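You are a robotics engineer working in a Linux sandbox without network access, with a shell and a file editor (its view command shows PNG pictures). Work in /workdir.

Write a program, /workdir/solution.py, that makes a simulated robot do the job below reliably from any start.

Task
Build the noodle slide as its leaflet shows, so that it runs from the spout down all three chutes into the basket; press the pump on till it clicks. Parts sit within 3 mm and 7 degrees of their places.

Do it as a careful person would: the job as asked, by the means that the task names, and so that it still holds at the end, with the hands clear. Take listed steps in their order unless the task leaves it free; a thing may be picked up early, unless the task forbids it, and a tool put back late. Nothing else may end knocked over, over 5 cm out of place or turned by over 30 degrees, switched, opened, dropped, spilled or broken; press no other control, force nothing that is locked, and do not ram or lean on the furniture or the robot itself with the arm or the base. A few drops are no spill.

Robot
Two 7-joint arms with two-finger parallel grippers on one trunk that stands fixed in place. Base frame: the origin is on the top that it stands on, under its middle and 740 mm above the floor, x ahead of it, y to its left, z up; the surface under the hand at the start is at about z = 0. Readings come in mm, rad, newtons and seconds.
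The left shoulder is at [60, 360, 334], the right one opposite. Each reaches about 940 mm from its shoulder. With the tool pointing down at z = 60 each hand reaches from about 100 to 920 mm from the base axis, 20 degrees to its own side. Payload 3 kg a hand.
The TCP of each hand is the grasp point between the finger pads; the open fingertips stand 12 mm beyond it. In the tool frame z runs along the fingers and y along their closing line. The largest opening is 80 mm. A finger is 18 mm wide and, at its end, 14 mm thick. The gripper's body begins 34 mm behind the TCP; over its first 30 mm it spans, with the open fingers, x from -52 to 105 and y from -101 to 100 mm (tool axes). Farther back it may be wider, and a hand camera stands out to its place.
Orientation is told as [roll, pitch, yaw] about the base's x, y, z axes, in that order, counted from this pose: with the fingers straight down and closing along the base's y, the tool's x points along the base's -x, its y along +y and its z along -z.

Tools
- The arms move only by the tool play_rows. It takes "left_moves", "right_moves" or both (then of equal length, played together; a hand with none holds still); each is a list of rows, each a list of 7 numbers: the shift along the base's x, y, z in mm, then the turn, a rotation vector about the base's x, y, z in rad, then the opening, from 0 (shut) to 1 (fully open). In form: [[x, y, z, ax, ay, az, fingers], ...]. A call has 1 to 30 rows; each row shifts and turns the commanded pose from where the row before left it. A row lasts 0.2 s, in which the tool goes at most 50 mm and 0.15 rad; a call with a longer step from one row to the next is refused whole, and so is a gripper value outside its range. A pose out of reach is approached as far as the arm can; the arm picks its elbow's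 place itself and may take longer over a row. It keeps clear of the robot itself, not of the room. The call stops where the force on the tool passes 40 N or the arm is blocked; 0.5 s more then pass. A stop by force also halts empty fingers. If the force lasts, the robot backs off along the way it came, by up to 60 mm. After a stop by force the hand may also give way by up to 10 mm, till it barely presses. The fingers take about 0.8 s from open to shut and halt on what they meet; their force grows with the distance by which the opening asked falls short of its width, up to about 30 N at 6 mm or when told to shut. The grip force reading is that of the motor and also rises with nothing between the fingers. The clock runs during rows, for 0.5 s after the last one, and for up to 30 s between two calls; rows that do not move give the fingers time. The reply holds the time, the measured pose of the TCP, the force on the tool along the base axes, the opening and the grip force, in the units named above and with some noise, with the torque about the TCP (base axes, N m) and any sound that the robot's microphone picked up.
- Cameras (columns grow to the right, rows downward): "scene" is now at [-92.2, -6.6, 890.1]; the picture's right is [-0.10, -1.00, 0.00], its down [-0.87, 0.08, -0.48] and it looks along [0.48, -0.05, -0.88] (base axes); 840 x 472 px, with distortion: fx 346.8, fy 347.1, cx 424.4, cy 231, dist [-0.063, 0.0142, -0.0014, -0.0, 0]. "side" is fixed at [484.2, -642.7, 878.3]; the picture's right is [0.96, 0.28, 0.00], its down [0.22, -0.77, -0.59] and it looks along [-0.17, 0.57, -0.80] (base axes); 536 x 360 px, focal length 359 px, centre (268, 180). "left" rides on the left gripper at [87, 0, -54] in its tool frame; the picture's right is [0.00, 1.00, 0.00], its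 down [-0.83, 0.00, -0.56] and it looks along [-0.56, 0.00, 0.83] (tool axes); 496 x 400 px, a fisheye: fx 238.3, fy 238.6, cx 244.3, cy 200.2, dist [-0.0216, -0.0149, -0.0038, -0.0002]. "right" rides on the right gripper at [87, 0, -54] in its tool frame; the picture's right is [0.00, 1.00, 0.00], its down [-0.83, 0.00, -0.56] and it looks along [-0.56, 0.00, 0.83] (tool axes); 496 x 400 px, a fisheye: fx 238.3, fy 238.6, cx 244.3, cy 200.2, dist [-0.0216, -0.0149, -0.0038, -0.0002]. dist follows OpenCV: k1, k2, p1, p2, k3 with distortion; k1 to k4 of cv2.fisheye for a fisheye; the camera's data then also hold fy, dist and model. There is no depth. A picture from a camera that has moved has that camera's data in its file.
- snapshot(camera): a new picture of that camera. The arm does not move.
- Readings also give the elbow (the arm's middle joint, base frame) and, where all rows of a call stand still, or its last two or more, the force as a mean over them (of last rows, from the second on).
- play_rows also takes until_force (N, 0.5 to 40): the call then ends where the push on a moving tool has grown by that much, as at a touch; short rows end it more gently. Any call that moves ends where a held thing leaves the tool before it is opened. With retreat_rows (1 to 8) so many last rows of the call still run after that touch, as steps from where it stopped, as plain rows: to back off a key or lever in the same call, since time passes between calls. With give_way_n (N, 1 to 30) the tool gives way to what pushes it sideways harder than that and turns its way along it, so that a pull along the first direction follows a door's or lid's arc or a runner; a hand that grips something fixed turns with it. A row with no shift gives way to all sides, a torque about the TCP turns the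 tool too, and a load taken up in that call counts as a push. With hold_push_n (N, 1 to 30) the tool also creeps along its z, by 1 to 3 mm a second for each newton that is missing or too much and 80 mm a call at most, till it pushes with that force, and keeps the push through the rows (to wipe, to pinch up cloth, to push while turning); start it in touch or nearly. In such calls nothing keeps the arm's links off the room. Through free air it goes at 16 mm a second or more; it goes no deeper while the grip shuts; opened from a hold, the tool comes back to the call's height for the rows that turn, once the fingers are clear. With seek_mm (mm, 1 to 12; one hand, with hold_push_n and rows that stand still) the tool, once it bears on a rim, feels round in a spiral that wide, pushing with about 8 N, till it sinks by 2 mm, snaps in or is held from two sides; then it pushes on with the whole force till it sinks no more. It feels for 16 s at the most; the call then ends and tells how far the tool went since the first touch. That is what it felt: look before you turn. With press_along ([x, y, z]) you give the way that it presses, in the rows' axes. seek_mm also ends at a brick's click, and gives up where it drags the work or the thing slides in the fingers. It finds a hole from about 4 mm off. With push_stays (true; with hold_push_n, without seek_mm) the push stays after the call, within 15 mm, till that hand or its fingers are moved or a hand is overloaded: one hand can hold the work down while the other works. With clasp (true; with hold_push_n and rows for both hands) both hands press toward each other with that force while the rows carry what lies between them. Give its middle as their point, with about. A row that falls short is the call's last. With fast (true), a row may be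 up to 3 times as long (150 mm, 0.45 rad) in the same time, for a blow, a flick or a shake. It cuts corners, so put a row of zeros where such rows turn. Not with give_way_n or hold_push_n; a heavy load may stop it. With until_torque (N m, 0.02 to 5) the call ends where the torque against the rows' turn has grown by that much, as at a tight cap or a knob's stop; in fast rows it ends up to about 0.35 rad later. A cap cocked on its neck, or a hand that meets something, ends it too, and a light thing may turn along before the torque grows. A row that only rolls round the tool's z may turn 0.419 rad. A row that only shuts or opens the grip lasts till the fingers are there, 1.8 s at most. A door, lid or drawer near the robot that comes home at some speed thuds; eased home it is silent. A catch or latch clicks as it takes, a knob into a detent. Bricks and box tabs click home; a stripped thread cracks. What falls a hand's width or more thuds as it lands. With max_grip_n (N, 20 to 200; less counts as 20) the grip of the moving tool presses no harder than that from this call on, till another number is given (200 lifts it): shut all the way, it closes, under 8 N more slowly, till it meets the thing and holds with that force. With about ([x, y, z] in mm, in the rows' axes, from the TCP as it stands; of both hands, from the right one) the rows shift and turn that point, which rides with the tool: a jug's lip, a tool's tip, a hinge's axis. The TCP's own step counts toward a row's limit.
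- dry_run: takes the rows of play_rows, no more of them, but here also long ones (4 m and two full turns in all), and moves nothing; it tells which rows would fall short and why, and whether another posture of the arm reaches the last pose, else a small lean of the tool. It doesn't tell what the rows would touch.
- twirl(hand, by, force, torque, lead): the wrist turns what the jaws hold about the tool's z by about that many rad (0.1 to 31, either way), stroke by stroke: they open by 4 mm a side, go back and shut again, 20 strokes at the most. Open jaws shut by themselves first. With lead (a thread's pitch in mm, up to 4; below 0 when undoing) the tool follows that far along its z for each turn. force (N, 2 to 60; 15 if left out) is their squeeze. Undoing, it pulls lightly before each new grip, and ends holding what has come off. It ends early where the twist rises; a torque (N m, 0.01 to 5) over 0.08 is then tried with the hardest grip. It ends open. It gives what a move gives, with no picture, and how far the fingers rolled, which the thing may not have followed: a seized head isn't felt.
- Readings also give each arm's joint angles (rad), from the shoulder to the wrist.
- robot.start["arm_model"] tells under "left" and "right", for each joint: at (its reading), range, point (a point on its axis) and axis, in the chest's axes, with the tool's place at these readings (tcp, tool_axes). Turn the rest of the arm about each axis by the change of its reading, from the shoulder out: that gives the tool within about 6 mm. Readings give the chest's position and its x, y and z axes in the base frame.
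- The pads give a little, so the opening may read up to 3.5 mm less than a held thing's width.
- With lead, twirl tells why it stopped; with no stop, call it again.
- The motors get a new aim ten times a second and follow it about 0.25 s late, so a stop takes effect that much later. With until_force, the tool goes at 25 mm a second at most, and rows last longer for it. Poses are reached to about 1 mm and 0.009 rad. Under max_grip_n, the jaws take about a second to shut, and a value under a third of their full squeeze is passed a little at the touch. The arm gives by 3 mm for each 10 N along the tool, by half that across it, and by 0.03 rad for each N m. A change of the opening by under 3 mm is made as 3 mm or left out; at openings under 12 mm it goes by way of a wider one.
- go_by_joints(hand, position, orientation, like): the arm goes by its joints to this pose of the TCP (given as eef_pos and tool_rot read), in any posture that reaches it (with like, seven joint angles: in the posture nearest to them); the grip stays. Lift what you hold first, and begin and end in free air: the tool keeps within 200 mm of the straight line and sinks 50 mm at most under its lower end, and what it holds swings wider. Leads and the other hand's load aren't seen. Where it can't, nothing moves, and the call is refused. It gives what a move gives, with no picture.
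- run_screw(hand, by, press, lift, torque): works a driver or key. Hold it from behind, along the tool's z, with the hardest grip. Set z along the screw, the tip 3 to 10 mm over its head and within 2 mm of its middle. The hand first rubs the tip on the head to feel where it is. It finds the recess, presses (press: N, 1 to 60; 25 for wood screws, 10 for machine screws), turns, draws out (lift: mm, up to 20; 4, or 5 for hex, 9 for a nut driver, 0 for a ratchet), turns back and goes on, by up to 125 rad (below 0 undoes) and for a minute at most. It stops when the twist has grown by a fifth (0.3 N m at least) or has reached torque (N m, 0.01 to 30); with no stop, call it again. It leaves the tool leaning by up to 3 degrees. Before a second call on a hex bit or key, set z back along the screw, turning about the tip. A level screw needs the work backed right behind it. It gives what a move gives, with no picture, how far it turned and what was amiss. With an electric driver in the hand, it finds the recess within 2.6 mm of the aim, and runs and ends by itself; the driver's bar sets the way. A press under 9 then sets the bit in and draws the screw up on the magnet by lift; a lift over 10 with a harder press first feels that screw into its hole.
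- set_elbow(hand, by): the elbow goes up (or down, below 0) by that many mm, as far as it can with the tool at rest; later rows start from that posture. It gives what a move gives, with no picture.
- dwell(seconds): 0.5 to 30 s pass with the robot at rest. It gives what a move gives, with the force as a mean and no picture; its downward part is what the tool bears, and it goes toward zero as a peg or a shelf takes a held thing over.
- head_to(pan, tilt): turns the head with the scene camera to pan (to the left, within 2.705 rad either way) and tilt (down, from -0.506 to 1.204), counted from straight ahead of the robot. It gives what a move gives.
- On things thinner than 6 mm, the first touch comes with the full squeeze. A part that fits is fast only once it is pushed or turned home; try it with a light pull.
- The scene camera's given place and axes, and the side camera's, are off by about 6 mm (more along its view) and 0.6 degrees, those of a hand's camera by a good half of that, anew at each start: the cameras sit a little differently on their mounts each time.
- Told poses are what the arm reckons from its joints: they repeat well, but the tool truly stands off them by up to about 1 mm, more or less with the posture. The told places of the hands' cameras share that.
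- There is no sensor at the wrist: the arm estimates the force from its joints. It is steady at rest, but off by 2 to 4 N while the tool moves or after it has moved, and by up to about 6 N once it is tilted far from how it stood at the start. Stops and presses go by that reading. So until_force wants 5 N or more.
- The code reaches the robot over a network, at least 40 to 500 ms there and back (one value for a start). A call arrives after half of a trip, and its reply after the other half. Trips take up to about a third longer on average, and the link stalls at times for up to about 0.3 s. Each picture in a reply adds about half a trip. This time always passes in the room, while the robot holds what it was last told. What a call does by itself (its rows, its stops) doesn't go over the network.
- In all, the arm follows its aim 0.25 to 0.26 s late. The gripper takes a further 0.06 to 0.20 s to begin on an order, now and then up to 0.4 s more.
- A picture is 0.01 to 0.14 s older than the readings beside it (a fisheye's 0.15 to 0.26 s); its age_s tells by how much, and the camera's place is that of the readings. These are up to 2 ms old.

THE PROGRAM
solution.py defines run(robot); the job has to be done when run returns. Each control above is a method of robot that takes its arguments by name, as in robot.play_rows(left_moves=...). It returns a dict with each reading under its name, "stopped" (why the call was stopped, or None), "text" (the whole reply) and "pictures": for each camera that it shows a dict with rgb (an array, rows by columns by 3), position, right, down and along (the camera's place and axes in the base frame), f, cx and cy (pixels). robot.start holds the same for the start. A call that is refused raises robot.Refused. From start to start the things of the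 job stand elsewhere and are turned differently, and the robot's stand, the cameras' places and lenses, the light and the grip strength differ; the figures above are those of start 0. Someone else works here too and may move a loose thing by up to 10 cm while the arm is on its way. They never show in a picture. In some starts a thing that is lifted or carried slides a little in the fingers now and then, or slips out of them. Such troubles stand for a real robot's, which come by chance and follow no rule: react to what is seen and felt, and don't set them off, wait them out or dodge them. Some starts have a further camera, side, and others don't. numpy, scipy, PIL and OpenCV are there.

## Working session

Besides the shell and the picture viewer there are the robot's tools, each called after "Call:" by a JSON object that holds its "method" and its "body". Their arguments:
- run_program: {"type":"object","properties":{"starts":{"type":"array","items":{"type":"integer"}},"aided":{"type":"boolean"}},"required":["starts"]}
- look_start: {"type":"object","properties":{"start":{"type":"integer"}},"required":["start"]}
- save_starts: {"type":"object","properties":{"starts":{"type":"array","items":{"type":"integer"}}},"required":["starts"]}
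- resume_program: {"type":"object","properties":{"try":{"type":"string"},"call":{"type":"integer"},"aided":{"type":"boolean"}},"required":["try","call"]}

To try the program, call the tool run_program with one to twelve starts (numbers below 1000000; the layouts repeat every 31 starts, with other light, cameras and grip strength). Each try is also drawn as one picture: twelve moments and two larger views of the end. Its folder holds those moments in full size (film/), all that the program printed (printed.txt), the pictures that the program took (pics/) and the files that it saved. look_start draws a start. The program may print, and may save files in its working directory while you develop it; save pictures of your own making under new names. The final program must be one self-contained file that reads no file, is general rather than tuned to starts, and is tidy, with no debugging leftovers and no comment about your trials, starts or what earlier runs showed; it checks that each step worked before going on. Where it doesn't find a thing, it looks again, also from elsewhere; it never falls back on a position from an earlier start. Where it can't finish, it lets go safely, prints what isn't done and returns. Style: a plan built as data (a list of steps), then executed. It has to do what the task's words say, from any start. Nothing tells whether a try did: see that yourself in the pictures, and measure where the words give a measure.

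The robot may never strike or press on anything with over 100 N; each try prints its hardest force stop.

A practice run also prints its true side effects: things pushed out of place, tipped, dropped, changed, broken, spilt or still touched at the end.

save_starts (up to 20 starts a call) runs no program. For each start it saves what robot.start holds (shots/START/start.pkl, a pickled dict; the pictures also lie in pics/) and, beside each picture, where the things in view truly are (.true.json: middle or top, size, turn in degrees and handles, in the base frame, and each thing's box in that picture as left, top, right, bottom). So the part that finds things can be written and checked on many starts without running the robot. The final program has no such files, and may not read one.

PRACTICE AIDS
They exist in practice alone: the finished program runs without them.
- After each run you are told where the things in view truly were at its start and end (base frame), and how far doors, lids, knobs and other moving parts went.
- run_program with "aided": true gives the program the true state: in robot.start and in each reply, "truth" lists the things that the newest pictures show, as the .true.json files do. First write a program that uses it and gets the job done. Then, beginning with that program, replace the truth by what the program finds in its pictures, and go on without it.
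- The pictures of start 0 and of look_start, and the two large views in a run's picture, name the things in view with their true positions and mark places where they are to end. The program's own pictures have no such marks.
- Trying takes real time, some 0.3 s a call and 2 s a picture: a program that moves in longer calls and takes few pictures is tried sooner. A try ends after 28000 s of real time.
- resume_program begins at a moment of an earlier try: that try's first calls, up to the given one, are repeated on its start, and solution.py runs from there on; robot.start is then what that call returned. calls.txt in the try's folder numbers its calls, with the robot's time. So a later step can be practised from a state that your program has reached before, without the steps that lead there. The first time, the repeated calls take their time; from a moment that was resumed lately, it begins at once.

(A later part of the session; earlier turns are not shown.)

```bash
cd /workdir && cat src/d_colours.py src/d_views.py src/e_fit.py src/f_find.py
```

```text
# ---------------------------------------------------------------------------
# Pictures
# ---------------------------------------------------------------------------

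def ramp(value, low, high):
    return np.clip((value - low) / (high - low), 0, 1)


def colour_maps(rgb):
    """How well each pixel fits each colour. The wooden top in the picture sets the white balance."""
    r, g, b = np.moveaxis(np.log(cv2.GaussianBlur(rgb, (0, 0), 0.6) + 8), -1, 0)
    red, blue = r - g, b - g
    wood = (red > 0.08) & (red < 0.5) & (blue < -0.22) & (blue > -0.55)
    light = g - np.median(g[g > 3])
    if wood.mean() > 0.05:
        red = red - np.clip(np.median(red[wood]) - 0.235, -0.08, 0.08)
        blue = blue - np.clip(np.median(blue[wood]) + 0.35, -0.08, 0.08)
        light = g - np.median(g[wood])
    cool, orange = blue - red, red + 0.3 * blue
    green = ramp(red + 0.5 * blue, -0.08, -0.18) * ramp(red, 0.13, 0.05) * ramp(blue, -0.1, -0.25)
    neutral = ramp(cool, 0.2, 0.05) * (1 - green)
    scarlet = ramp(red, 0.42, 0.6)
    ringed = ndimage.binary_fill_holes(cv2.dilate(np.uint8(red > 0.42), np.ones((3, 3))))
    return {"green": green,
            "pale": green * ramp(red, -0.25, -0.1),
            "blue": ramp(cool, 0.05, 0.35) * ramp(blue, -0.05, 0.08),
            "red": np.maximum(scarlet, cv2.erode(np.float32(ringed), np.ones((5, 5)))),
            "yellow": ramp(blue, -0.55, -0.75) * ramp(orange, 0.04, -0.02) * ramp(red, 0.05, 0.12),
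            "straw": ramp(blue, -0.42, -0.52) * ramp(orange, -0.02, 0.03) * ramp(red, 0.5, 0.42),
            "dark": neutral * ramp(cool, -0.45, -0.3) * ramp(light, 0.2, -0.15),
            "white": neutral * ramp(cool, -0.52, -0.32) * ramp(light, -0.3, 0.0),
            "any": np.zeros_like(red)}


def sample(image, pixels):
    """The image's values at fractional pixels, of any array shape."""
    flat = np.asarray(pixels, np.float32).reshape(-1, 2)
    width = 4096
    padded = np.resize(flat, (len(flat) // width + 1, width, 2)) if len(flat) > width else flat[None]
    values = cv2.remap(image, padded, None, cv2.INTER_LINEAR, borderMode=cv2.BORDER_REPLICATE)
    return values.reshape(-1, *image.shape[2:])[:len(flat)].reshape(pixels.shape[:-1] + image.shape[2:])


def box_depth(eye, rays, boxes):
    """How far unit rays go till they meet one of the boxes."""
    depth = np.full(len(rays), np.inf)
    for box in boxes:
        reach = (box - eye)[:, None] / (rays + 1e-9)
        enter, leave = reach.min(axis=0).max(axis=1), reach.max(axis=0).min(axis=1)
        depth = np.where((enter < leave) & (enter > 0), np.minimum(depth, enter), depth)
    return depth


def ball_depth(eye, rays, centres, radii):
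    """How far unit rays go till they meet one of the balls."""
    offsets = centres - eye
    along = rays @ offsets.T
    inside = radii ** 2 - np.sum(offsets ** 2, axis=1) + along ** 2
    met = (inside > 0) & (along > 0)
    return np.where(met, along - np.sqrt(np.abs(inside)), np.inf).min(axis=1, initial=np.inf)


class View:
    """A picture, where it was taken from, and what the robot itself hides in it."""

    def __init__(self, picture, told, mount, hands, balls, pads):
        self.rgb = np.asarray(picture["rgb"], np.float32)
        self.told, self.mount = told, mount
        self.hands, self.balls, self.pads = hands, balls, pads
        self.focal = np.array([picture["f"], picture.get("fy", picture["f"])])
        self.centre = np.array([picture["cx"], picture["cy"]]) - 0.5
        self.fisheye = picture.get("model") == "fisheye"
        self.distortion = np.array(picture.get("dist", np.zeros(5)), float)
        self.colours = colour_maps(self.rgb)
        self._robot_depth = None

    @property
    def pose(self):
        return self.told @ self.mount

    @property
    def eye(self):
        return place_of(self.pose)

    def pixels(self, points):
        pose = self.pose
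        x, y, z = np.moveaxis((points - place_of(pose)) @ pose[:3, :3], -1, 0)
        k = self.distortion
        if self.fisheye:
            r = np.hypot(x, y) + 1e-9
            t = np.arctan2(r, z)
            t2 = np.minimum(t * t, 1.7)
            scale = t * (1 + t2 * (k[0] + t2 * (k[1] + t2 * (k[2] + t2 * k[3])))) / r
            u, v = x * scale, y * scale
        else:
            a, b = x / np.maximum(z, 1.0), y / np.maximum(z, 1.0)
            r2 = np.minimum(a * a + b * b, 4.0)
            scale = 1 + r2 * (k[0] + r2 * (k[1] + r2 * k[4]))
            u = a * scale + 2 * k[2] * a * b + k[3] * (r2 + 2 * a * a)
            v = b * scale + 2 * k[3] * a * b + k[2] * (r2 + 2 * b * b)
        return np.stack([u, v], axis=-1) * self.focal + self.centre

    def rays(self, pixels):
        """Unit rays through pixels, in the base frame."""
        matrix = np.array([[self.focal[0], 0, self.centre[0]], [0, self.focal[1], self.centre[1]], [0, 0, 1]])
        undistort = cv2.fisheye.undistortPoints if self.fisheye else cv2.undistortPoints
        flat = undistort(np.asarray(pixels, float).reshape(-1, 1, 2), matrix, self.distortion)[:, 0]
        return unit(np.column_stack([flat, np.ones(len(flat))])) @ self.pose[:3, :3].T

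    def _depth_of_robot(self):
        height, width = self.rgb.shape[:2]
        grid = np.stack(np.meshgrid(np.arange(0, width, 3), np.arange(0, height, 3)), axis=-1)
        rays = self.rays(grid)
        depth = ball_depth(self.eye, rays, self.balls[:, :3], self.balls[:, 3])
        for tool, boxes in self.hands:
            depth = np.minimum(depth, box_depth(apply(inv(tool), self.eye), rays @ tool[:3, :3], boxes))
        depth = np.minimum(depth, 1e5).reshape(grid.shape[:2]).astype(np.float32)
        if self.fisheye:
            depth[np.linalg.norm(grid - self.centre, axis=-1) > 1.0 * self.focal[0]] = 0
        depth[[0, -1]] = depth[:, [0, -1]] = 0
        return cv2.erode(depth, np.ones((3, 3)))

    def shows(self, points, pixels):
        """Which points are in the picture and not behind the robot."""
        if self._robot_depth is None:
            self._robot_depth = self._depth_of_robot()
        cell = np.clip(np.round(pixels / 3).astype(int), 0, np.array(self._robot_depth.shape[::-1]) - 1)
        return np.linalg.norm(points - self.eye, axis=-1) < self._robot_depth[cell[..., 1], cell[..., 0]]


# ---------------------------------------------------------------------------
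# Fitting a shape's edges to pictures
# ---------------------------------------------------------------------------

CONVINCING = 0.16     # the least likeness at which a thing counts as seen
GAMMA = 2.2           # blur is even only in linear light
DEBUG = False  #DEV


@dataclass(eq=False)
class Thing:
    kind: "Kind"
    pose: np.ndarray
    views: list = field(default_factory=list)       # pictures that show it where it now is
    clicked: bool = False

    @property
    def middle(self):
        return apply(self.pose, self.kind.mesh.middle)

    @property
    def skin(self):
        return apply(self.pose, self.kind.mesh.skin)


def hidden_by(things, eye, points):
    """Which points lie behind one of the things."""
    distance = np.linalg.norm(points - eye, axis=1)
    rays = (points - eye) / distance[:, None]
    hidden = np.zeros(len(points), bool)
    for thing in things:
        offset, radius = thing.middle - eye, thing.kind.mesh.radius
        along = rays @ offset
        near = (offset @ offset - along ** 2 < radius ** 2) & (along - radius < distance) & ~hidden
        if near.any():
            depth = thing.kind.mesh.depth(apply(inv(thing.pose), eye), rays[near] @ thing.pose[:3, :3])
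            hidden[near] = depth < distance[near] - 2.0
    return hidden


@dataclass
class Edges:
    """A thing's visible edge samples in one view, and where the picture has edges near them."""
    points: np.ndarray
    across: np.ndarray      # px that a sample moves across its edge for a shift of 1 mm
    length: np.ndarray      # px of edge that it stands for
    offset: np.ndarray      # px to the edge in the picture
    merit: np.ndarray


def match_edges(view, thing, others, reach):
    """Looks up to reach px to both sides of each visible edge sample."""
    mesh, pose, eye = thing.kind.mesh, thing.pose, view.eye
    own_eye = apply(inv(pose), eye)
    facing = np.einsum("nkj,nj->nk", mesh.edge_faces, mesh.edge_points - own_eye) < 0
    outline = facing[:, 0] != facing[:, 1]
    index = np.flatnonzero(outline | (facing[:, 0] & mesh.edge_sharp))
    if thing not in view.pads:
        points = apply(pose, mesh.edge_points[index])
        index = index[view.shows(points, view.pixels(points))]
    stride = len(index) // 600 + 1
    index = index[::stride]
    distance = np.linalg.norm(mesh.edge_points[index] - own_eye, axis=1)
    rays = (mesh.edge_points[index] - own_eye) / distance[:, None]
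    across = np.cross(rays, mesh.edge_spans[index])
    length = np.linalg.norm(across, axis=1) * stride * view.focal[0] / distance
    across = unit(across) * np.sign(np.sum(across * mesh.edge_faces[index].sum(axis=1), axis=1))[:, None]
    points = apply(pose, mesh.edge_points[index])
    keep = (mesh.depth(own_eye, unit(rays + across * 1e-4)) > distance - 1.5) & ~hidden_by(others, eye, points)
    if keep.sum() < 8:
        return None
    index, points, distance, length = index[keep], points[keep], distance[keep], length[keep]
    across = across[keep] @ pose[:3, :3].T
    middle = view.pixels(points)
    stroke = view.pixels(points + across * (distance / view.focal[0])[:, None]) - middle
    steps = np.arange(-round(2 * reach) - 5, round(2 * reach) + 6) / 2
    line = middle[:, None] + stroke[:, None] * steps[:, None]
    rgb, match = sample(view.rgb, line), np.zeros(line.shape[:2])
    for colour in np.unique(mesh.edge_colours[index]):
        own = mesh.edge_colours[index] == colour
        match[own] = sample(view.colours[COLOURS[colour]], line[own])
    light = rgb ** GAMMA / 255
    slope = np.linalg.norm(light[:, 5:-3] - light[:, 3:-5], axis=2)
    contrast = np.linalg.norm(rgb[:, 5:-3] - rgb[:, 3:-5], axis=2) / (rgb[:, 4:-4].mean(axis=2) + 40)
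    drop = (match[:, :-8] + match[:, 2:-6] - match[:, 6:-2] - match[:, 8:]) / 2
    merit = contrast / (contrast + 0.15) * (0.6 + 0.6 * drop * outline[index, None])
    peak = (slope[:, 1:-1] >= slope[:, :-2]) & (slope[:, 1:-1] > slope[:, 2:])
    merit = merit[:, 1:-1] * peak
    steps = steps[5:-5]
    best = np.argmax(merit * (1 - 0.5 * (steps / reach) ** 2), axis=1)
    row = np.arange(len(best))
    before, at, after = (slope[row, best + k] for k in range(3))
    offset = steps[best] + np.clip(0.25 * (after - before) / (2 * at - before - after + 1e-6), -0.3, 0.3)
    return Edges(points, across * (view.focal[0] / distance)[:, None], length, offset, merit[row, best])


def stiffness(pose, about, sigmas):
    """Weights that tie a pose to a guess: three sigmas in mm, three in degrees, along the axes of about."""
    lever = np.cross(np.eye(3), place_of(about) - place_of(pose))
    rows = np.block([[np.eye(3), -lever], [np.zeros((3, 3)), np.eye(3)]])
    rows = np.kron(np.eye(2), about[:3, :3].T) @ rows
    rows /= (np.array(sigmas) * np.repeat([1, np.pi / 180], 3))[:, None]
    return rows.T @ rows


def fit(things, views, others=(), reaches=(4, 3, 2, 2), ties=None, mounts=()):
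    """Moves the things (and the camera mounts that are given) till their edges meet those in the views.

    ties maps a thing to a pose that is guessed for it and the stiffness of that guess."""
    size = 6 * (len(things) + len(mounts))
    for reach in reaches:
        rows, offsets, weights = [np.zeros((0, size))], [np.zeros(0)], [np.zeros(0)]
        for view, thing in [(v, t) for v in views for t in (*things, *(v.pads if mounts else ()))]:
            edges = match_edges(view, thing, [t for t in (*things, *others) if t is not thing], reach)
            if edges is None:
                continue
            J = np.zeros((len(edges.points), size))
            if thing in things:
                k = things.index(thing)
                J[:, 6 * k:6 * k + 6] = np.hstack([edges.across, np.cross(edges.points - place_of(thing.pose), edges.across)])
            for k, mount in enumerate(mounts, len(things)):
                if mount is view.mount:
                    axes = view.pose[:3, :3]
                    J[:, 6 * k:6 * k + 6] = -np.hstack([edges.across @ axes, np.cross(edges.points - view.eye, edges.across) @ axes])
            rows.append(J)
            offsets.append(edges.offset)
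            weights.append(edges.merit * edges.length / max(1.0, edges.length.sum() / 250))
        J, offset, weight = np.concatenate(rows), np.concatenate(offsets), np.concatenate(weights)
        tied = np.diag(np.resize([0.05] * 3 + [20.0] * 3, size))
        pull = np.zeros(size)
        guesses = [(thing.pose, *(ties or {}).get(thing, (thing.pose, np.zeros((6, 6))))) for thing in things]
        guesses += [(mount, np.eye(4), stiffness(mount, mount, [2, 2, 5, 0.3, 0.3, 0.3])) for mount in mounts]
        for k, (now, guess, stiff) in enumerate(guesses):
            tied[6 * k:6 * k + 6, 6 * k:6 * k + 6] += stiff
            pull[6 * k:6 * k + 6] = stiff @ step_between(now, guess)
        step = np.zeros(size)
        for tolerance in (0.7 * reach, 0.4 * reach, 0.25 * reach):
            w = weight / (1 + ((offset - J @ step) / tolerance) ** 2)
            step = np.linalg.solve(J.T @ (J * w[:, None]) + tied, J.T @ (w * offset) + pull)
        for k, thing in enumerate(things):
            thing.pose = nudged(thing.pose, step[6 * k:6 * k + 6])
        for k, mount in enumerate(mounts, len(things)):
            mount[:] = mount @ nudged(np.eye(4), step[6 * k:6 * k + 6])


def edge_support(thing, views, others=()):
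    """How well the pictures bear out the thing's edges, from 0 to about 0.7."""
    found = [e for e in (match_edges(v, thing, others, 2) for v in views) if e is not None]
    if not found:
        return 0.0
    return (sum(np.sum(e.length * e.merit / (1 + (e.offset / 0.7) ** 2)) for e in found)
            / sum(e.length.sum() for e in found))


# ---------------------------------------------------------------------------
# Finding things: colour proposes poses, edges decide
# ---------------------------------------------------------------------------

def colour_vote(views, colour, points):
    """The share of the views in which each point has the colour."""
    total, count = np.zeros(len(points)), np.full(len(points), 0.3)
    for view in views:
        pixels = view.pixels(points)
        shown = view.shows(points, pixels)
        total += sample(view.colours[colour], pixels) * shown
        count += shown
    return total / count


@functools.cache
def templates(kind):
    """The kind at rest in many ways: the cell size, and for each way a pose, cells on it and cells beside it."""
    mesh, found = kind.mesh, []
    cell = max(5.0, mesh.radius / 20)
    for roll, pitch in kind.attitudes:
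        turns = 1 if kind.round_body and pitch % 180 == 0 else 16 if mesh.radius < 60 else 36
        for yaw in kind.yaws or np.arange(turns) * 360 / turns:
            pose = turn(Z, yaw) @ turn(Y, pitch) @ turn(X, roll) @ shift(-mesh.middle)
            pose = shift(0, 0, BASIN_FLOOR - apply(pose, mesh.corners)[:, 2].min()) @ pose
            skin = apply(pose, mesh.skin)
            on = np.unique(np.round(skin[skin[:, 2] < kind.band] / cell).astype(int), axis=0)
            half = np.abs(on[:, :2]).max() + 3
            footprint = np.zeros((2 * half + 1,) * 2, bool)
            footprint[on[:, 0] + half, on[:, 1] + half] = True
            away = ndimage.distance_transform_edt(~ndimage.binary_fill_holes(footprint))
            ring = np.argwhere((away > 0.9) & (away < 2.3)) - half
            spread = np.arange(120)
            beside = np.column_stack([ring[spread * len(ring) // 120], on[spread * 7919 % len(on), 2]])
            found.append((pose, on[spread * len(on) // 120], beside))
    return cell, *(np.array(column) for column in zip(*found))


@functools.cache
def square_ends(kind):
    """A round part's socket and peg, which alone tell how it is turned."""
    sheets = [("any", socket())] + [("any", peg(kind.top))] * bool(kind.top)
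    return Kind("ends", "any", Mesh(*sheets, spacing=1.5))


def nearest_views(views, point, count):
    seen = [v for v in views if v.shows(point, v.pixels(point))]
    return sorted(seen, key=lambda v: np.linalg.norm(v.eye - point) / v.focal[0])[:count]


def likeness(thing, views, others):
    """How well edges and colours bear out the thing; 0 where it is not in view."""
    mesh, fills = thing.kind.mesh, []
    for colour, patch in mesh.patches.items():
        own = patch[::len(patch) // 60 + 1]
        points = apply(thing.pose, own)
        total = count = 0.0
        for view in views:
            pixels, eye = view.pixels(points), apply(inv(thing.pose), view.eye)
            shown = view.shows(points, pixels) & ~hidden_by(others, view.eye, points)
            shown &= mesh.depth(eye, unit(own - eye)) > np.linalg.norm(own - eye, axis=1) - 12
            total += sample(view.colours[colour], pixels)[shown].sum()
            count += shown.sum()
        if colour == thing.kind.colour:
            main = ramp(total / (count + 1), 0.1, 0.5)
        if count > 5 and colour != "any":
            fills.append(ramp(total / count, -0.3, 0.4))
    return edge_support(thing, views, others) * main * np.mean(fills or 0)


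def overlaps(thing, others):
    """Whether much of the thing would lie in one of the others."""
    points = thing.skin[::3]
    return any(np.mean(cKDTree(other.skin).query(points, distance_upper_bound=5)[0] < 5) > 0.3
               for other in others if np.linalg.norm(other.middle - thing.middle) < other.kind.mesh.radius + 30)


def upright_tie(thing, z, give):
    """Ties a thing to standing straight at a height, within so many mm."""
    guess = upright(*place_of(thing.pose)[:2], z, yaw_of(thing.pose))
    return {thing: (guess, stiffness(thing.pose, guess, [100, 100, give, 0.05, 0.05, 100]))}


def best_fit(kind, guesses, views, others, reaches):
    """The guessed pose that fits best once it is refined, as (likeness, thing)."""
    tried = []
    for pose in guesses:
        thing = Thing(kind, pose)
        fit([thing], views, others, reaches, None if kind in PARTS else upright_tie(thing, 0, 0.05))
        tried.append((likeness(thing, views, others), thing))
    return max(tried, key=lambda entry: entry[0])


def settle_peg(thing, views, others):
    """Turns a round part about its axis to where its peg and socket fit the views best. Tells how well they do."""
    ends, angles = square_ends(thing.kind), np.arange(0, 90, 5)
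    support = [edge_support(Thing(ends, thing.pose @ turn(Z, a)), views, [thing, *others]) for a in angles]
    smooth = ndimage.gaussian_filter1d(support, 0.8, mode="wrap")
    if smooth.max() > 0.08:
        thing.pose = thing.pose @ turn(Z, wrap(angles[smooth.argmax()], 90))
    return smooth.max()


def find(kind, views, known, low, high, wanted):
    """Up to so many things of a kind, other than the known ones, between two corners on the table."""
    cell, poses, on, beside = templates(kind)
    margin = np.abs(beside[..., :2]).max()
    xs, ys = (np.arange(a - margin * cell, b + (margin + 1) * cell, cell) for a, b in zip(low, high))
    grid = np.stack(np.meshgrid(xs, ys, np.arange(on[..., 2].max() + 1) * cell, indexing="ij"), axis=-1)
    coarse = grid[1::3, 1::3, ::2]
    rough = colour_vote(views, kind.colour, coarse.reshape(-1, 3)).reshape(coarse.shape[:3])
    likely = cv2.resize(np.uint8(ndimage.maximum_filter(rough.max(axis=2), 3) > 0.2), grid.shape[1::-1]) > 0
    vote = np.zeros(grid.shape[:3], np.float32)
    vote[likely] = colour_vote(views, kind.colour, grid[likely].reshape(-1, 3)).reshape(-1, grid.shape[2])
    for thing in known:
        cells = np.round((thing.skin - grid[0, 0, 0]) / cell).astype(int)
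        vote[tuple(cells[((cells >= 0) & (cells < vote.shape)).all(axis=1)].T)] = -1
    vote[ndimage.minimum_filter(vote, 3) < 0] = 0
    spots = np.argwhere(vote.max(axis=2)[margin:-margin, margin:-margin] > (0.4 if kind in PARTS else -1)) + margin
    strides = np.array(vote.strides) // vote.itemsize
    index, flat = (spots @ strides[:2])[:, None], vote.ravel()
    scores = np.array([flat[index + a].mean(axis=1) - flat[index + b].mean(axis=1)
                       for a, b in zip(on @ strides, beside @ strides)])
    places = grid[spots[:, 0], spots[:, 1], 0]
    found, steepest = [], max(tilt_of(pose) for pose in poses) + 15
    for _ in range(wanted + 5):
        if scores.max(initial=0) < 0.12 or sum(score > 1.5 * CONVINCING for score, _ in found) == wanted:
            break
        near = np.linalg.norm(places - places[scores.max(axis=0).argmax()], axis=1) < 12 + kind.mesh.radius / 5
        local = np.where(near, scores, 0)
        guesses = [shift(places[local[k].argmax()]) @ poses[k] for k in np.argsort(-local.max(axis=1))[:14]]
        scores[:, near] = 0
        close = nearest_views(views, apply(guesses[0], kind.mesh.middle), 7)
        others = known + [thing for _, thing in found]
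        _, thing = best_fit(kind, guesses, close, others, (1.4 * cell, cell, 3))
        rivals = [thing.pose] + [thing.pose @ rival for rival in kind.rivals if tilt_of(thing.pose @ rival) < steepest]
        score, thing = best_fit(kind, rivals, close, others, (cell, 4, 3, 2, 2))
        DEBUG and print('   ',kind.name,round(local.max(),2),round(score,2),thing.middle.round(),len(close))  #DEV
        if score > CONVINCING and not overlaps(thing, others):
            thing.views = close
            found.append((score, thing))
            scores[:, cKDTree(thing.skin[:, :2]).query(places[:, :2])[0] < 8] = 0
    return [thing for _, thing in sorted(found, key=lambda entry: -entry[0])[:wanted]]
```

```bash
cd /workdir && cat dev.py devtail.py build.py res.sh t13.py t32.py why2.py lg.py e_res.py tools.py sub.py
```

```text
import glob,time,sys
for f in sorted(glob.glob('/workdir/src/[a-w]_*.py')): exec(compile(open(f).read(),f,'exec'))
exec(open('/workdir/devtail.py').read())
import tools
from tools import save,grid,up,log,load,pickle
np.set_printoptions(precision=2,suppress=True,linewidth=200)
_S=load(0);ARMS={h:Arm(_S,h) for h in('left','right')}
def tool_of(s,h):
    T=shift(s[h+'_eef_pos']);T[:3,:3]=Rotation.from_euler('xyz',s[h+'_tool_rot']).as_matrix();return T@FINGERS_DOWN
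class Fake:
    Refused=KeyError
    def __init__(s): s.start=_S
    def snapshot(s,camera): return {'pictures':{camera:s.pic}}
def mkviews(L,mounts=None):
    rig=Rig(Fake());V=[]
    if mounts: rig.mounts=mounts
    for l in L:
        rig.state=l['state'];rig.robot.pic=l['pic'];v=rig.look(l['cam']);v.cam=l['cam'];v.tag=l['tag'];v.tool=rig.tool(v.cam) if v.cam in SIDE else None;V.append(v)
    return V,rig.mounts
def kind_of(name):
    if 'board' in name: return None
    for k in (LEAFLET,BASIN,*PARTS):
        if k.name in name: return k
def mstr(m): return step_between(np.eye(4),m)*[1,1,1,57.3,57.3,57.3]
def ref(s):
    th,M=pickle.load(open('/workdir/ref.pkl','rb'))[s];V,M=mkviews(tools.slog(s),M)
    return [Thing(KN[n],p) for n,p in th],V,M
class Sim:
    """kinematics only"""
    Refused=KeyError
    def __init__(s,start=None):
        s.start=dict(start or _S);s.q={h:np.array(s.start[h+'_joint angles']) for h in SIDE};s.w={h:80. for h in SIDE};s.stop={h:0 for h in SIDE}
        s.cmd={h:tool_of(s.start,h) for h in SIDE};s.n=0
    def reply(s):
        r={'stopped':None,'text':''};s.n+=1
        for h in SIDE:
            T=ARMS[h].tools(s.q[h])[0];r[h+'_eef_pos']=place_of(T);r[h+'_tool_rot']=Rotation.from_matrix((T@FINGERS_DOWN)[:3,:3]).as_euler('xyz')
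            r[h+'_joint angles']=s.q[h];r[h+'_grip_width']=s.w[h];r[h+'_wrist_force']=[0,0,0]
        return r
    def play_rows(s,**k):
        for h in SIDE:
            T=ARMS[h].tools(s.q[h])[0]
            for row in k.get(h+'_moves',[]):
                assert np.linalg.norm(row[:3])<=50 and np.linalg.norm(row[3:6])<=.15,row
                T=nudged(T,np.array(row[:6]));s.q[h]=ARMS[h].solve(s.q[h],T,8)[0][0];s.w[h]=max(row[6]*80,s.stop[h])
        return s.reply()
    def go_by_joints(s,hand,position,orientation,like):
        s.q[hand]=np.array(like);return s.reply()
    def head_to(s,**k): return s.reply()
    def dry_run(s,**k): return {}
def world(run,robot=None):
    if isinstance(run,int): th,M=pickle.load(open('/workdir/ref.pkl','rb'))[run]
    else: th,M=pickle.load(open(glob.glob(f'/workdir/runs/{run}*/world.pkl')[0],'rb'))
    shop=Shop(Rig(robot or Sim()));T=[Thing(KN[n],p) for n,p in th]
    shop.basin=[t for t in T if t.kind is BASIN][0];shop.loose=[t for t in T if t.kind is not BASIN]
    for c in shop.rig.mounts: shop.rig.mounts[c][:]=M[c]
    shop.floor=FLOOR
    if not robot:
        for h in SIDE: shop.rest(h)
    return shop
class Replay:
    def __init__(s,run):
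        s.start,s.log,s.n0=(*pickle.load(open(glob.glob(f'/workdir/runs/{run}*/log.pkl')[0],'rb')),0)[:3];s.n=0;REC[0]=s
    class Refused(Exception): pass
    def __getattr__(s,name):
        def call(**k):
            if s.n>=len(s.log): raise SystemExit('log ends')
            n,kk,r=s.log[s.n];s.n+=1
            if n!=name: raise SystemExit(f'diverged at {s.n}: {name} for {n}')
            if isinstance(r,str): raise s.Refused(r)
            return r
        return call
def logviews(run,mounts=None):
    """call number -> view"""
    R=Replay(run);rig=Rig(Fake());rig.state=dict(R.start);V={};REC[0]=None
    if mounts: rig.mounts=mounts
    for i,(n,k,rep) in enumerate(R.log,1+R.n0):
        if n=='snapshot':
            rig.robot.pic=rep['pictures'][k['camera']];V[i]=v=rig.look(k['camera']);v.cam=k['camera'];v.state=dict(rig.state);v.age=rig.robot.pic['age_s']
            v.tool=rig.tool(v.cam) if v.cam in SIDE else None
        elif not isinstance(rep,str) and n!='dry_run': rig.state.update(rep)
    return V
def state(run,n=None,sim=False):
    rig=Rig(Sim());shop=restore(rig,run,n)
    if sim:
        for h in SIDE: rig.robot.q[h]=np.array(shop.saved['state'][h+'_joint angles'])
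        rig.state.update(rig.robot.reply())
    return shop

import pickle, time, traceback, os
def ps(v):
    if isinstance(v,np.ndarray) and v.shape==(4,4):
        if abs(v[2,2])>.9 and np.linalg.norm(v[:3,3])<25 and gap_between(np.eye(4),v)[1]<25:
            return '<%.1f %.1f %.1f|%.1f %.1f %.1f>'%tuple(step_between(np.eye(4),v)*[1,1,1,57.3,57.3,57.3])
        w=v@FINGERS_DOWN if v[2,2]<-.5 else v
        return '(%.1f %.1f %.1f y%.1f t%.1f)'%(*v[:3,3],yaw_of(w),tilt_of(w))
    if isinstance(v,np.ndarray): return str(v.round(1).tolist()).replace(',','')
    if isinstance(v,float): return '%.2f'%v
    return str(v)
NOTES=[];REC=[None]
def note(*a):
    line=('%d '%REC[0].n if REC[0] else '')+' '.join(ps(v) for v in a);NOTES.append(line)
    if VERBOSE: print(line)
VERBOSE=False
class Recorder:
    def __init__(s,robot,n=0): s.robot=robot;s.start=robot.start;s.Refused=robot.Refused;s.log=[];s.n=n;REC[0]=s
    def __getattr__(s,name):
        def call(**k):
            s.n+=1
            try: r=getattr(s.robot,name)(**k)
            except s.Refused as e:
                s.log.append((name,k,'REFUSED '+str(e)));note('REFUSED',name,e);raise
            s.log.append((name,k,dict(r)))
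            if r.get('stopped') and name!='dry_run': note('   stop:',r['stopped'][:90])
            for key in r:
                if 'sound' in key or 'heard' in key: note('   sound:',key,r[key])
            return r
        return call
def dev_run(robot,body):
    rec=Recorder(robot);t0=time.process_time()
    try: body(rec)
    except Exception: traceback.print_exc();NOTES.append(traceback.format_exc())
    print('calls',rec.n,'pics',sum(c[0]=='snapshot' for c in rec.log),'cpu %.0f'%(time.process_time()-t0),'clock',[c[2]['time'] for c in rec.log if 'time' in c[2] and not isinstance(c[2],str)][-1:])
    pickle.dump((STATES,RAW),open('states.pkl','wb'));pickle.dump((dict(robot.start),rec.log,rec.n-len(rec.log)),open('log.pkl','wb'));open('notes.txt','w').write('\n'.join(NOTES)+'\n')
def resumed(robot):
    S=pickle.load(open('/workdir/shots/0/start.pkl','rb'))
    robot.start={**S,**robot.start};return Rig(robot)
STATES={};RAW={};KN={k.name:k for k in (LEAFLET,BASIN,PAD,*PARTS)}
def dump(shop):
    if not isinstance(shop.rig.robot,Recorder) or shop.hold: return
    def th(t):
        for v in t.views:
            if id(v) not in RAW:
                d={k:x for k,x in v.__dict__.items() if k not in('colours','mount')};d['rgb']=v.rgb.astype('u1');d['pads']=[]
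                d['cam']=[c for c,m in shop.rig.mounts.items() if m is v.mount][0];RAW[id(v)]=d;KEEP.append(v)
        return t.kind.name,t.pose.copy(),[id(v) for v in t.views],t.clicked
    STATES[REC[0].n]=dict(basin=th(shop.basin),loose=[th(t) for t in shop.loose],
        stacks={k:[th(t) for t in v] for k,v in shop.stacks.items()},mounts={k:m.copy() for k,m in shop.rig.mounts.items()},asked=dict(shop.rig.asked),state={k:v for k,v in shop.rig.state.items() if k!='pictures'})
KEEP=[]
def restore(rig,run,n=None):
    import glob
    S,raw=pickle.load(open(glob.glob(f'/workdir/runs/{run}*/states.pkl')[0],'rb'));S=S[n or min(S)];shop=Shop(rig);V={}
    for c in rig.mounts: rig.mounts[c][:]=S['mounts'][c]
    def view(i):
        if i not in V:
            v=V[i]=View.__new__(View);v.__dict__.update(raw[i]);v.rgb=v.rgb.astype('f4');v.colours=colour_maps(v.rgb);v.mount=rig.mounts[v.cam]
        return V[i]
    def th(t): return Thing(KN[t[0]],t[1],[view(i) for i in t[2]],(*t,True)[3])
    shop.basin=th(S['basin']);shop.loose=[th(t) for t in S['loose']+S.get('scenery',[])]
    shop.stacks={k:[th(t) for t in v] for k,v in S['stacks'].items()};rig.asked=S['asked'];shop.floor=FLOOR;shop.saved=S
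    return shop
def resume(robot,run,n,steps=None):
    def body(rec):
        rec.n=n;shop=restore(resumed(rec),run,n)
        B=Builder(shop);print('left',len(carry_out(B)));clear_hands(B)
    dev_run(robot,body)
import glob,sys,re
src=''.join(open(f).read() for f in sorted(glob.glob('/workdir/src/[a-w]_*.py')))
if len(sys.argv)>1 and sys.argv[1]=='final':
    src=''.join(l for l in src.splitlines(True) if '#DEV' not in l)
else:
    src+=open('/workdir/devtail.py').read()
    if len(sys.argv)>1: src+=open(sys.argv[1]).read()
    else: src+="\n_run=run\ndef run(robot): dev_run(robot,_run)\n"
open('/workdir/solution.py','w').write(src)
compile(src,'solution.py','exec')
#!/bin/bash
# res.sh RUN CALL
echo "def run(robot): resume(robot,'$1',$2$3)" > e_res.py; python build.py e_res.py
from t15 import *
for r in eval(sys.argv[1]):
    shop=getworld(r);B=Builder(shop);line=str(r)
    for st in STEPS:
        if B.is_done(st): continue
        t0=time.process_time();NOTES.clear()
        try:
            part,pick=B.choose(st);e=NOTES[-1][-1] if NOTES else '0'
            if e!='0' or tilt_of(part.pose)>5: line+=' %s:%s%s'%(st.kind.name[:2],pick.hand[0],e)
        except Trouble as e:
            part=[p for p in shop.loose if p.kind is st.kind][0];line+=' %s%d:FAIL%s'%(st.kind.name[:2],STEPS.index(st),ps(part.pose))
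        dt=time.process_time()-t0
        if dt>15: line+='(%s %.0fs)'%(st.kind.name[:2],dt)
        shop.loose.remove(part);part.pose=shop.seats(st)[0];shop.stacks[st.site].append(part)
    print(line,flush=True)
from dev import *
S,L,n0=pickle.load(open(glob.glob(f'/workdir/runs/018*/log.pkl')[0],'rb'))
A=ARMS['left']
for i in (242,322,338,356,378):
    n,k,r=L[i-n0-1];q=np.array(r['left_joint angles']);b=A.balls(q)[0];d=np.hypot(b[:,0],b[:,1])-A.ball_radius
    o=np.argsort(d)[:3];print(i,[(int(j),int(A.ball_link[j]),b[j].round().tolist(),round(d[j])) for j in o])
    M=A.links(q)[0];print('    elbow',apply(M[2],A.points[3]).round(),'wrist',apply(M[4],A.points[4]).round(),r['head pan, tilt'])
# closest passes without complaint
best=[]
for run in ('016','018'):
  S,L,n0=pickle.load(open(glob.glob(f'/workdir/runs/{run}*/log.pkl')[0],'rb'))
  for i,(n,k,r) in enumerate(L,n0+1):
    if isinstance(r,str) or n!='play_rows': continue
    for h in SIDE:
        if h+'_moves' in k:
            b=ARMS[h].balls(np.array(r[h+'_joint angles']))[0];d=np.hypot(b[:,0],b[:,1])-A.ball_radius;j=d.argmin()
            best.append((round(d[j]),run,i,h,int(j),b[j].round().tolist(),[str(v)[:70] for a,v in r.items() if 'out of reach' in a]))
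for b in sorted(best)[:60:3]: print(b)
print([b for b in best if b[-1] and b[1]=='016'])
from t15 import *
def gaps(self,q,tool,opening):
    balls,radii=self.arm.balls(q),self.arm.ball_radius;moving=self.arm.ball_link>1;c,s=balls[:,moving],radii[moving];L=self.arm.ball_link
    d,i=self.tree.query(c,distance_upper_bound=200);d=d-s;k=np.unravel_index(d.argmin(),d.shape)
    out='cloud %.0f(l%d@%s) '%(d.min(),L[moving][k[1]],self.tree.data[min(i[k],len(self.tree.data)-1)].round())
    out+='floor %.0f '%((c[...,2]-s).min()-self.floor)+'bnd %.0f '%min((c[...,:2]-s[:,None]-self.bounds[0]).min(),(self.bounds[1]-c[...,:2]-s[:,None]).min())
    D=(np.linalg.norm(c[:,:,None]-self.far_balls,axis=3)-s[:,None]-self.far_radii)[0]-10;k=np.unravel_index(D.argmin(),D.shape);out+='far %.0f(l%d-f%d) '%(D.min(),L[moving][k[0]],L[k[1]])
    o=box_distances(apply(inv(tool),balls[0][self.near]),hand_boxes(opening))-radii[self.near]-10;out+='own %.0f(b%d) '%(o.min(),o.argmin())
    o=box_distances(apply(inv(tool),self.far_balls),hand_boxes(opening))-self.far_radii-10;out+='handfar %.0f(b%d) '%(o.min(),o.argmin())
    return out
if __name__=='__main__':
 for r,k in eval(sys.argv[1]):
  shop,B,st=upto(r,k)
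  for part in [p for p in shop.loose if p.kind is st.kind]:
   pl=B.planner(part,st);print(ps(part.pose))
   for hand in SIDE:
    room,pose=pl.rooms[hand],part.pose;ground=np.clip(part.skin[:,2].min(),0,FLOOR)+2;n=0
    for grasp in grasps_of(part.kind,pose):
        tool=pose@grasp.tool;o=grasp.width+LEEWAY
        if tilt_of(tool@FINGERS_DOWN)>62: continue
        heights=apply(tool,box_corners(hand_boxes(o)))[:,2]
        if max(0.0,ground-heights.min(),FLOOR+2-heights[:8*len(PALM_BOXES)].min())/-tool[2,2]>5 or not fits_round(part.kind,grasp) or room.hand_gap(tool,o)<2: continue
        (Q,),(ok,)=room.arm.postures(tool)
        if ok.any() and n<5:
            n+=1;q=max(Q[ok],key=lambda q:min(room.arm.slack(q)*100,room.link_gap(q,[tool],o)))
            print(' ',hand,ps(tool),q,'slack %.2f'%room.arm.slack(q),gaps(room,q,tool,o))
from dev import *
S,L,n0=pickle.load(open(glob.glob(f'/workdir/runs/{sys.argv[1]}*/log.pkl')[0],'rb'))
for i in eval(sys.argv[2]):
    n,k,r=L[i-n0-1]
    if isinstance(r,str) or n=='snapshot': print(i,n,r if isinstance(r,str) else '',{a:np.round(b,2) if a!='hand' and a!='camera' else b for a,b in k.items()});continue
    h=k.get('hand') or ('left' if 'left_moves' in k else 'right')
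    extra={a:b for a,b in r.items() if not a.startswith(('left_','right_','text','pict','chest','head','stopped in','stops so','time')) and b}
    print(i,n,h,len(k.get(h+'_moves',[])),k.get('until_force',''),ps(tool_of(r,h)),np.array(r[h+'_joint angles']),'w',r[h+'_grip_width'],'F',r[h+'_wrist_force'],str(extra)[:260])
def run(robot): resume(robot,'015',94)
import pickle, json, numpy as np, cv2, glob, os
def load(s): return pickle.load(open(f'/workdir/shots/{s}/start.pkl','rb'))
def truth(s):
    out={}
    for f in glob.glob(f'/workdir/shots/{s}/pics/*.true.json'):
        for t in json.load(open(f))['things']:
            out[(t['name'],tuple(t['centre']))]=t
    return sorted(out.values(),key=lambda t:t['name'])
def save(name,img): cv2.imwrite('/workdir/tmp/'+name,img[:,:,::-1] if img.ndim==3 else img)
def grid(ims,n):
    h=max(i.shape[0] for i in ims); w=max(i.shape[1] for i in ims)
    rows=(len(ims)+n-1)//n
    G=np.zeros((rows*h,n*w,3),np.uint8)
    for k,i in enumerate(ims):
        if i.ndim==2: i=np.dstack([i]*3)
        G[k//n*h:k//n*h+i.shape[0],k%n*w:k%n*w+i.shape[1]]=i
    return G
def up(i,f): return cv2.resize(i,None,fx=f,fy=f,interpolation=cv2.INTER_CUBIC)
from explib import rpy2R
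def proj(P,W):
    W=np.asarray(W,float)-P['position']
    x=W@P['right'];y=W@P['down'];z=W@P['along'];k=P.get('dist',np.zeros(5))
    if P.get('model')=='fisheye':
        r=np.hypot(x,y)+1e-9;t=np.arctan2(r,z);t2=t*t
        s=t*(1+t2*(k[0]+t2*(k[1]+t2*(k[2]+t2*k[3]))))/r
        a,b=x*s,y*s
    else:
        a=x/z;b=y/z;r2=a*a+b*b;s=1+r2*(k[0]+r2*(k[1]+r2*k[4]))
        a,b=a*s+2*k[2]*a*b+k[3]*(r2+2*a*a),b*s+k[2]*(r2+2*b*b)+2*k[3]*a*b
    return np.stack([a*P['f']+P['cx'],b*P.get('fy',P['f'])+P['cy']],-1)
def planeview(P,o,u,v,ur,vr,res=.5,step=20,gain=1):
    us=np.arange(ur[0],ur[1],res);vs=np.arange(vr[0],vr[1],res)
    W=o+us[None,:,None]*np.array(u)+vs[:,None,None]*np.array(v)
    m=proj(P,W).astype('f4');im=cv2.remap(P['rgb'],m[...,0],m[...,1],cv2.INTER_CUBIC)
    im=np.clip(im*float(gain),0,255).astype('u1')
    if step:
      ov=im.copy()
      for a in np.arange(np.ceil(ur[0]/step)*step,ur[1],step):
        c=int((a-ur[0])/res);cv2.line(ov,(c,0),(c,9999),(0,255,255),1);cv2.putText(im,str(int(a)),(c+1,10),0,.35,(255,255,0))
      for a in np.arange(np.ceil(vr[0]/step)*step,vr[1],step):
        c=int((a-vr[0])/res);cv2.line(ov,(0,c),(9999,c),(0,255,255),1);cv2.putText(im,str(int(a)),(1,c-1),0,.35,(255,255,0))
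      im=cv2.addWeighted(im,.8,ov,.2,0)
    return im
def log(n): return pickle.load(open(glob.glob(f'/workdir/runs/{n:03d}_*')[0]+'/log.pkl','rb'))
def slog(s):
    f=glob.glob(f'/workdir/runs/008_start{s}/log.pkl') or glob.glob(f'/workdir/runs/00[67]_start{s}/log.pkl')
    return pickle.load(open(f[0],'rb'))[:17]
SURVEYS=[0,3,6,9,14,18,21,23,24,30]
def sub(f,a,b,n=1):
    f=f if '.' in f else __import__('glob').glob(f'/workdir/src/{f}*.py')[0]
    s=open(f).read()
    if s.count(a)<1 or (n and s.count(a)>1): print('!!! SUB FAILED',s.count(a),f,repr(a[:70]));return
    open(f,'w').write(s.replace(a,b))
def redef(f,start,end,new):
    """replaces from the text start up to (not including) the text end"""
    f=f if '.' in f else __import__('glob').glob(f'/workdir/src/{f}*.py')[0]
    s=open(f).read();i=s.find(start);j=s.find(end,i+1) if end else len(s)
    if i<0 or j<0: print('!!! REDEF FAILED',f,start,end);return
    open(f,'w').write(s[:i]+new+s[j:])
```

View /workdir/start0/pics/000_side.png

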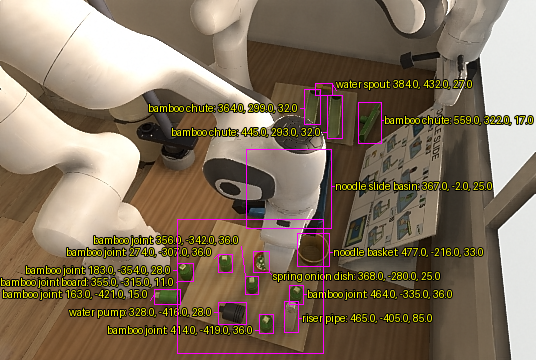

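```bash
cd /workdir && export OMP_NUM_THREADS=1 OPENBLAS_NUM_THREADS=1 && python t32.py; python lg.py 018 "[240,241,242,243,321,322,337,338,355,356,377,378]"; grep -l dry_run runs/*/calls.txt; ls runs
```

```text
242 [(15, 3, [219.0, 135.0, 519.0], 202), (18, 4, [294.0, -25.0, 440.0], 235), (14, 3, [252.0, 147.0, 491.0], 237)]
    elbow [263. 151. 482.] wrist [ 262. -208.  322.] [0.248, 1.1]
322 [(15, 3, [246.0, 128.0, 483.0], 222), (5, 0, [21.0, 296.0, 334.0], 237), (18, 4, [303.0, -34.0, 395.0], 245)]
    elbow [282. 144. 437.] wrist [ 247. -219.  290.] [0.248, 1.1]
338 [(15, 3, [217.0, 86.0, 437.0], 178), (14, 3, [244.0, 99.0, 404.0], 209), (12, 2, [263.0, 108.0, 382.0], 229)]
    elbow [253. 104. 393.] wrist [ 281. -267.  267.] [0.248, 1.1]
356 [(15, 3, [200.0, 91.0, 470.0], 165), (14, 3, [234.0, 106.0, 444.0], 203), (12, 2, [257.0, 117.0, 427.0], 227)]
    elbow [246. 112. 436.] wrist [ 267. -237.  256.] [0.248, 1.1]
378 [(15, 3, [157.0, 120.0, 542.0], 142), (18, 4, [220.0, -18.0, 422.0], 161), (17, 3, [230.0, 15.0, 472.0], 172)]
    elbow [210. 137. 520.] wrist [ 185. -140.  243.] [0.248, 1.1]
(31, '018', 219, 'right', 20, [65.0, -13.0, 636.0], [])
(70, '016', 107, 'right', 23, [75.0, -98.0, 461.0], [])
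(81, '016', 138, 'left', 26, [131.0, 19.0, 373.0], [])
(83, '016', 195, 'right', 23, [135.0, -24.0, 459.0], [])
(86, '016', 359, 'left', 15, [125.0, 66.0, 474.0], [])
(86, '016', 362, 'left', 15, [125.0, 65.0, 473.0], [])
(89, '016', 376, 'left', 15, [121.0, 78.0, 499.0], [])
(91, '018', 217, 'right', 21, [127.0, 6.0, 450.0], [])
(93, '016', 382, 'left', 15, [131.0, 70.0, 480.0], [])
(95, '016', 115, 'right', 23, [108.0, -102.0, 461.0], [])
(99, '016', 246, 'right', 20, [123.0, -57.0, 648.0], [])
(104, '018', 211, 'right', 21, [139.0, -9.0, 427.0], [])
(107, '018', 214, 'right', 23, [158.0, 32.0, 353.0], [])
(108, '018', 208, 'right', 13, [154.0, -56.0, 430.0], [])
(109, '018', 209, 'right', 13, [150.0, -67.0, 462.0], [])
(110, '018', 206, 'right', 13, [150.0, -70.0, 470.0], [])
(114, '018', 260, 'left', 18, [161.0, 65.0, 514.0], [])
(115, '018', 262, 'left', 18, [164.0, 62.0, 506.0], [])
(118, '016', 255, 'left', 15, [142.0, 100.0, 523.0], [])
(122, '018', 159, 'right', 13, [129.0, -122.0, 555.0], [])
[(145, '016', 400, 'left', 15, [119.0, 161.0, 593.0], ['row 8 (row 8: the arm would meet the other arm; short by 31.0 mm and 0']), (152, '016', 412, 'left', 15, [125.0, 166.0, 596.0], ['row 8 (row 8: the arm would meet the other arm; short by 29.0 mm and 0']), (155, '016', 424, 'left', 15, [125.0, 168.0, 597.0], ['row 8 (row 8: the arm would meet the other arm; short by 27.0 mm and 0'])]
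240 play_rows left 17  (246.7 -294.7 114.5 y94.4 t0.2) [ 0.58  0.93  0.89  1.62 -0.82  1.   -2.9 ] w 43.9 F [-0.9, -1.9, -0.2] {"left joints allow a turn about the tool's z of": [0.873, -0.175]}
241 snapshot  {'camera': 'left'}
242 play_rows left 2  (246.7 -294.7 114.6 y94.4 t0.2) [ 0.58  0.93  0.89  1.63 -0.82  1.   -2.9 ] w 43.9 F [-0.7, -1.8, -0.3] {'left hand out of reach, approached as far as the arm can': "row 1 (row 1: the arm would meet the robot's body; short by 11.0 mm and 0.017 rad)", "left joints allow a turn about the tool's z of": [0.873, -0.175]}
243 play_rows left 16 10 (246.4 -294.6 113.4 y94.4 t0.2) [ 0.58  0.93  0.89  1.62 -0.83  1.   -2.89] w 43.9 F [0.0, -1.5, -0.9] {'left hand out of reach, approached as far as the arm can': "row 1 (row 1: the arm would meet the robot's body; short by 4.0 mm and 0.0 rad)", "left joints allow a turn about the tool's z of": [0.873, 0.0]}
321 play_rows left 2  (184.9 -319.4 100.9 y-164.7 t14.7) [ 0.54  1.1   1.02  1.59 -0.78  0.96 -1.16] w 43.5 F [3.6, -3.3, 1.1] {"left joints allow a turn about the tool's z of": [0.524, -0.349]}
322 play_rows left 13 10 (183.9 -319.6 98.0 y-164.7 t14.7) [ 0.55  1.1   1.02  1.59 -0.78  0.95 -1.15] w 43.5 F [1.3, -0.8, 0.1] {'left hand out of reach, approached as far as the arm can': "row 2 (row 2: the arm would meet the robot's body; short by 5.0 mm and 0.0 rad)", "left joints allow a turn about the tool's z of": [0.524, -0.349]}
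337 play_rows left 2  (199.4 -331.7 96.0 y165.5 t29.8) [ 0.72  1.2   0.91  1.19 -0.4   1.3  -1.94] w 43.5 F [2.4, -4.9, 0.0] {"left joints allow a turn about the tool's z of": [1.92, -4.363]}
338 play_rows left 14 10 (186.0 -328.3 71.7 y165.0 t29.8) [ 0.72  1.23  0.9   1.23 -0.41  1.25 -1.94] w 43.5 F [2.0, -2.2, 0.7] {'left hand out of reach, approached as far as the arm can': "row 7 (row 7: the arm would meet the robot's body; short by 5.0 mm and 0.0 rad)", "left joints allow a turn about the tool's z of": [0.0, 0.0]}
355 play_rows left 2  (200.8 -322.9 95.4 y-179.6 t30.5) [ 0.73  1.02  0.72  1.41 -0.12  1.05 -1.84] w 43.5 F [0.6, -2.5, 1.8] {"left joints allow a turn about the tool's z of": [2.094, -4.189]}
356 play_rows left 14 10 (183.5 -323.6 65.2 y-179.6 t29.9) [ 0.76  1.05  0.7   1.44 -0.13  0.98 -1.84] w 43.5 F [2.8, -1.8, -1.2] {'left hand out of reach, approached as far as the arm can': "row 9 (row 9: the arm would meet the robot's body; short by 5.0 mm and 0.0 rad)", "left joints allow a turn about the tool's z of": [0.175, -0.698]}
377 play_rows left 2  (184.9 -296.4 95.7 y-119.5 t29.9) [ 0.79  0.72  0.59  2.01  0.16  0.17 -1.05] w 43.5 F [1.0, -1.5, 1.9] {"left joints allow a turn about the tool's z of": [1.571, -0.175]}
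378 play_rows left 14 10 (181.6 -301.7 85.5 y-119.5 t29.9) [ 0.81  0.74  0.57  1.98  0.15  0.16 -1.04] w 43.5 F [0.6, -3.4, 1.2] {'left hand out of reach, approached as far as the arm can': "row 4 (row 4: the arm would meet the robot's body; short by 5.0 mm and 0.0 rad)", "left joints allow a turn about the tool's z of": [1.222, 0.0]}
runs/005_start30/calls.txt
003_start0
004_start0
005_start30
006_start6
007_start30
008_start0
008_start14
008_start18
008_start21
008_start23
008_start24
008_start3
008_start9
009_start11
009_start5
010_start5
011_start5
012_start5
013_start11
014_start11
015_start11
016_start11
017_start11
018_start36
```

```bash
cd /workdir && export OMP_NUM_THREADS=1 OPENBLAS_NUM_THREADS=1 && grep -n dry_run runs/005_start30/calls.txt | head -5 | cut -c1-400; ls runs/005_start30; head -c 2500 runs/005_start30/printed.txt; python - <<'E'
from dev import *
A=ARMS['right']
print(A.points.round(), A.axes.round(2), A.low, A.high)
E
```

```text
5:5 9.1 s dry_run
calls.txt
film
film.png
log.pkl
pics
printed.txt
solution.py
left t 3.0 to [450 350 400] err [-0.8 -0.5  0.8] 0.0 F [1.0, 0.8, 0.7] w 80.1 []
right t 5.2 to [ 450 -150  380] err [0.  0.4 0.1] 0.002 F [-1.0, -2.3, 2.5] w 80.1 []
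left t 8.8 to [450.   52.1 459.7] err [-0.9 -1.  -1.2] 0.002 F [2.0, 1.2, 0.9] w 80.1 []
{'stopped': None, 'text': 'right hand would fall short: row 1 (row 1: joint 2, 4 at its end (1 is at the shoulder); short by 203.0 mm and 0.0 rad; no clear posture reaches the last pose from here)', 'right hand would fall short': 'row 1 (row 1: joint 2, 4 at its end (1 is at the shoulder); short by 203.0 mm and 0.0 rad; no clear posture reaches the last pose from here)', 'pictures': {}}
right t 12.5 to [ 450 -150  380] err [ 0.1  0.  -0.3] 0.003 F [2.2, -1.3, 0.4] w 80.1 []
right t 16.1 to [ 450 -150  380] err [-0.1 -0.1  0.2] 0.004 F [-0.2, -0.8, -0.6] w 80.1 []
right t 20.5 to [ 450 -150  380] err [-0.2 -0.1 -0.2] 0.004 F [0.0, -1.3, 0.0] w 80.1 []
right t 24.9 to [ 450 -150  380] err [-0.1 -0.1  0. ] 0.004 F [1.9, -2.8, 0.9] w 80.1 []
right t 28.5 to [ 450 -150  380] err [ 0.   0.  -0.1] 0.004 F [0.7, -1.8, 1.8] w 80.1 []
right t 32.1 to [ 450 -150  380] err [ 0.   0.2 -0.1] 0.005 F [1.0, -2.7, -0.6] w 32.0 []
right t 33.7 to [ 450 -150  380] err [-0.1  0.3  0.8] 0.005 F [0.4, -2.3, -0.8] w 0.0 []
right t 38.0 to [ 450 -150  380] err [ 0.6 -0.6 -0.7] 0.01 F [0.5, -1.9, 1.1] w 40.0 []
right t 41.2 to [ 450 -150  380] err [-0.6 -0.1  0. ] 0.0 F [0.0, -1.5, -0.4] w 80.1 []
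left t 44.6 to [450 450 350] err [ 1.1 -0.5  1.6] 0.005 F [2.5, 0.9, 0.8] w 80.1 []
left t 47.0 to [640. 520. 130.] err [-1.1 -0.1 -1. ] 0.005 F [1.4, 0.9, 0.6] w 35.6 []
STOP stopped in row 25 (left hand): the force on the tool changed by as much as was asked; the commanded pose now lies on the row's line, as far along as the tool got
left t 52.7 to [640. 520.  -5.] err [ 0.  -0.5 17.2] 0.003 F [1.9, -0.6, 0.5] w 35.6 []
PROBE 1 0 [640.0, 519.5, 12.2] [1.9, -0.6, 0.5] [-0.03, -0.08, -0.04] stopped in row 25 (left hand): the force on the tool changed by as much as was asked; the commanded pose now lies on the row's line, as far along as the tool got
left t 54.2 to [640. 520. 130.] err [-0.3 -0.1  0.4] 0.002 F [0.8, 0.4, 1.8] w 35.6 []
left t 55.5 to [640. 520. 130.] err [-0.4  0.8 -0.7] 0.006 F [1.1, -0.1, 0.7] w 35.6 []
STOP stopped in row 25 (left hand): the force on the tool changed by as much as was asked; the commanded pose now lies on the row's line, as far along as the tool got
left t 61.1 to [640. 520.  -5.] err [ 0.2  0.2 19.2][[  60. -360.  334.]
 [  60. -360.  334.]
 [ -71. -370.  622.]
 [   3. -358.  656.]
 [ 340. -312.  459.]
 [ 340. -312.  459.]
 [ 427. -301.  352.]] [[ 0.    0.    1.  ]
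 [-0.08  1.    0.  ]
 [-0.42 -0.03  0.91]
 [-0.15  0.99 -0.03]
 [ 0.74  0.09 -0.67]
 [-0.12  0.99 -0.  ]
 [-0.   -0.   -1.  ]] [-2.86 -1.73 -2.86  0.1  -2.86 -0.58 -3.65] [2.86 1.73 2.86 3.04 2.86 3.12 2.08]
```

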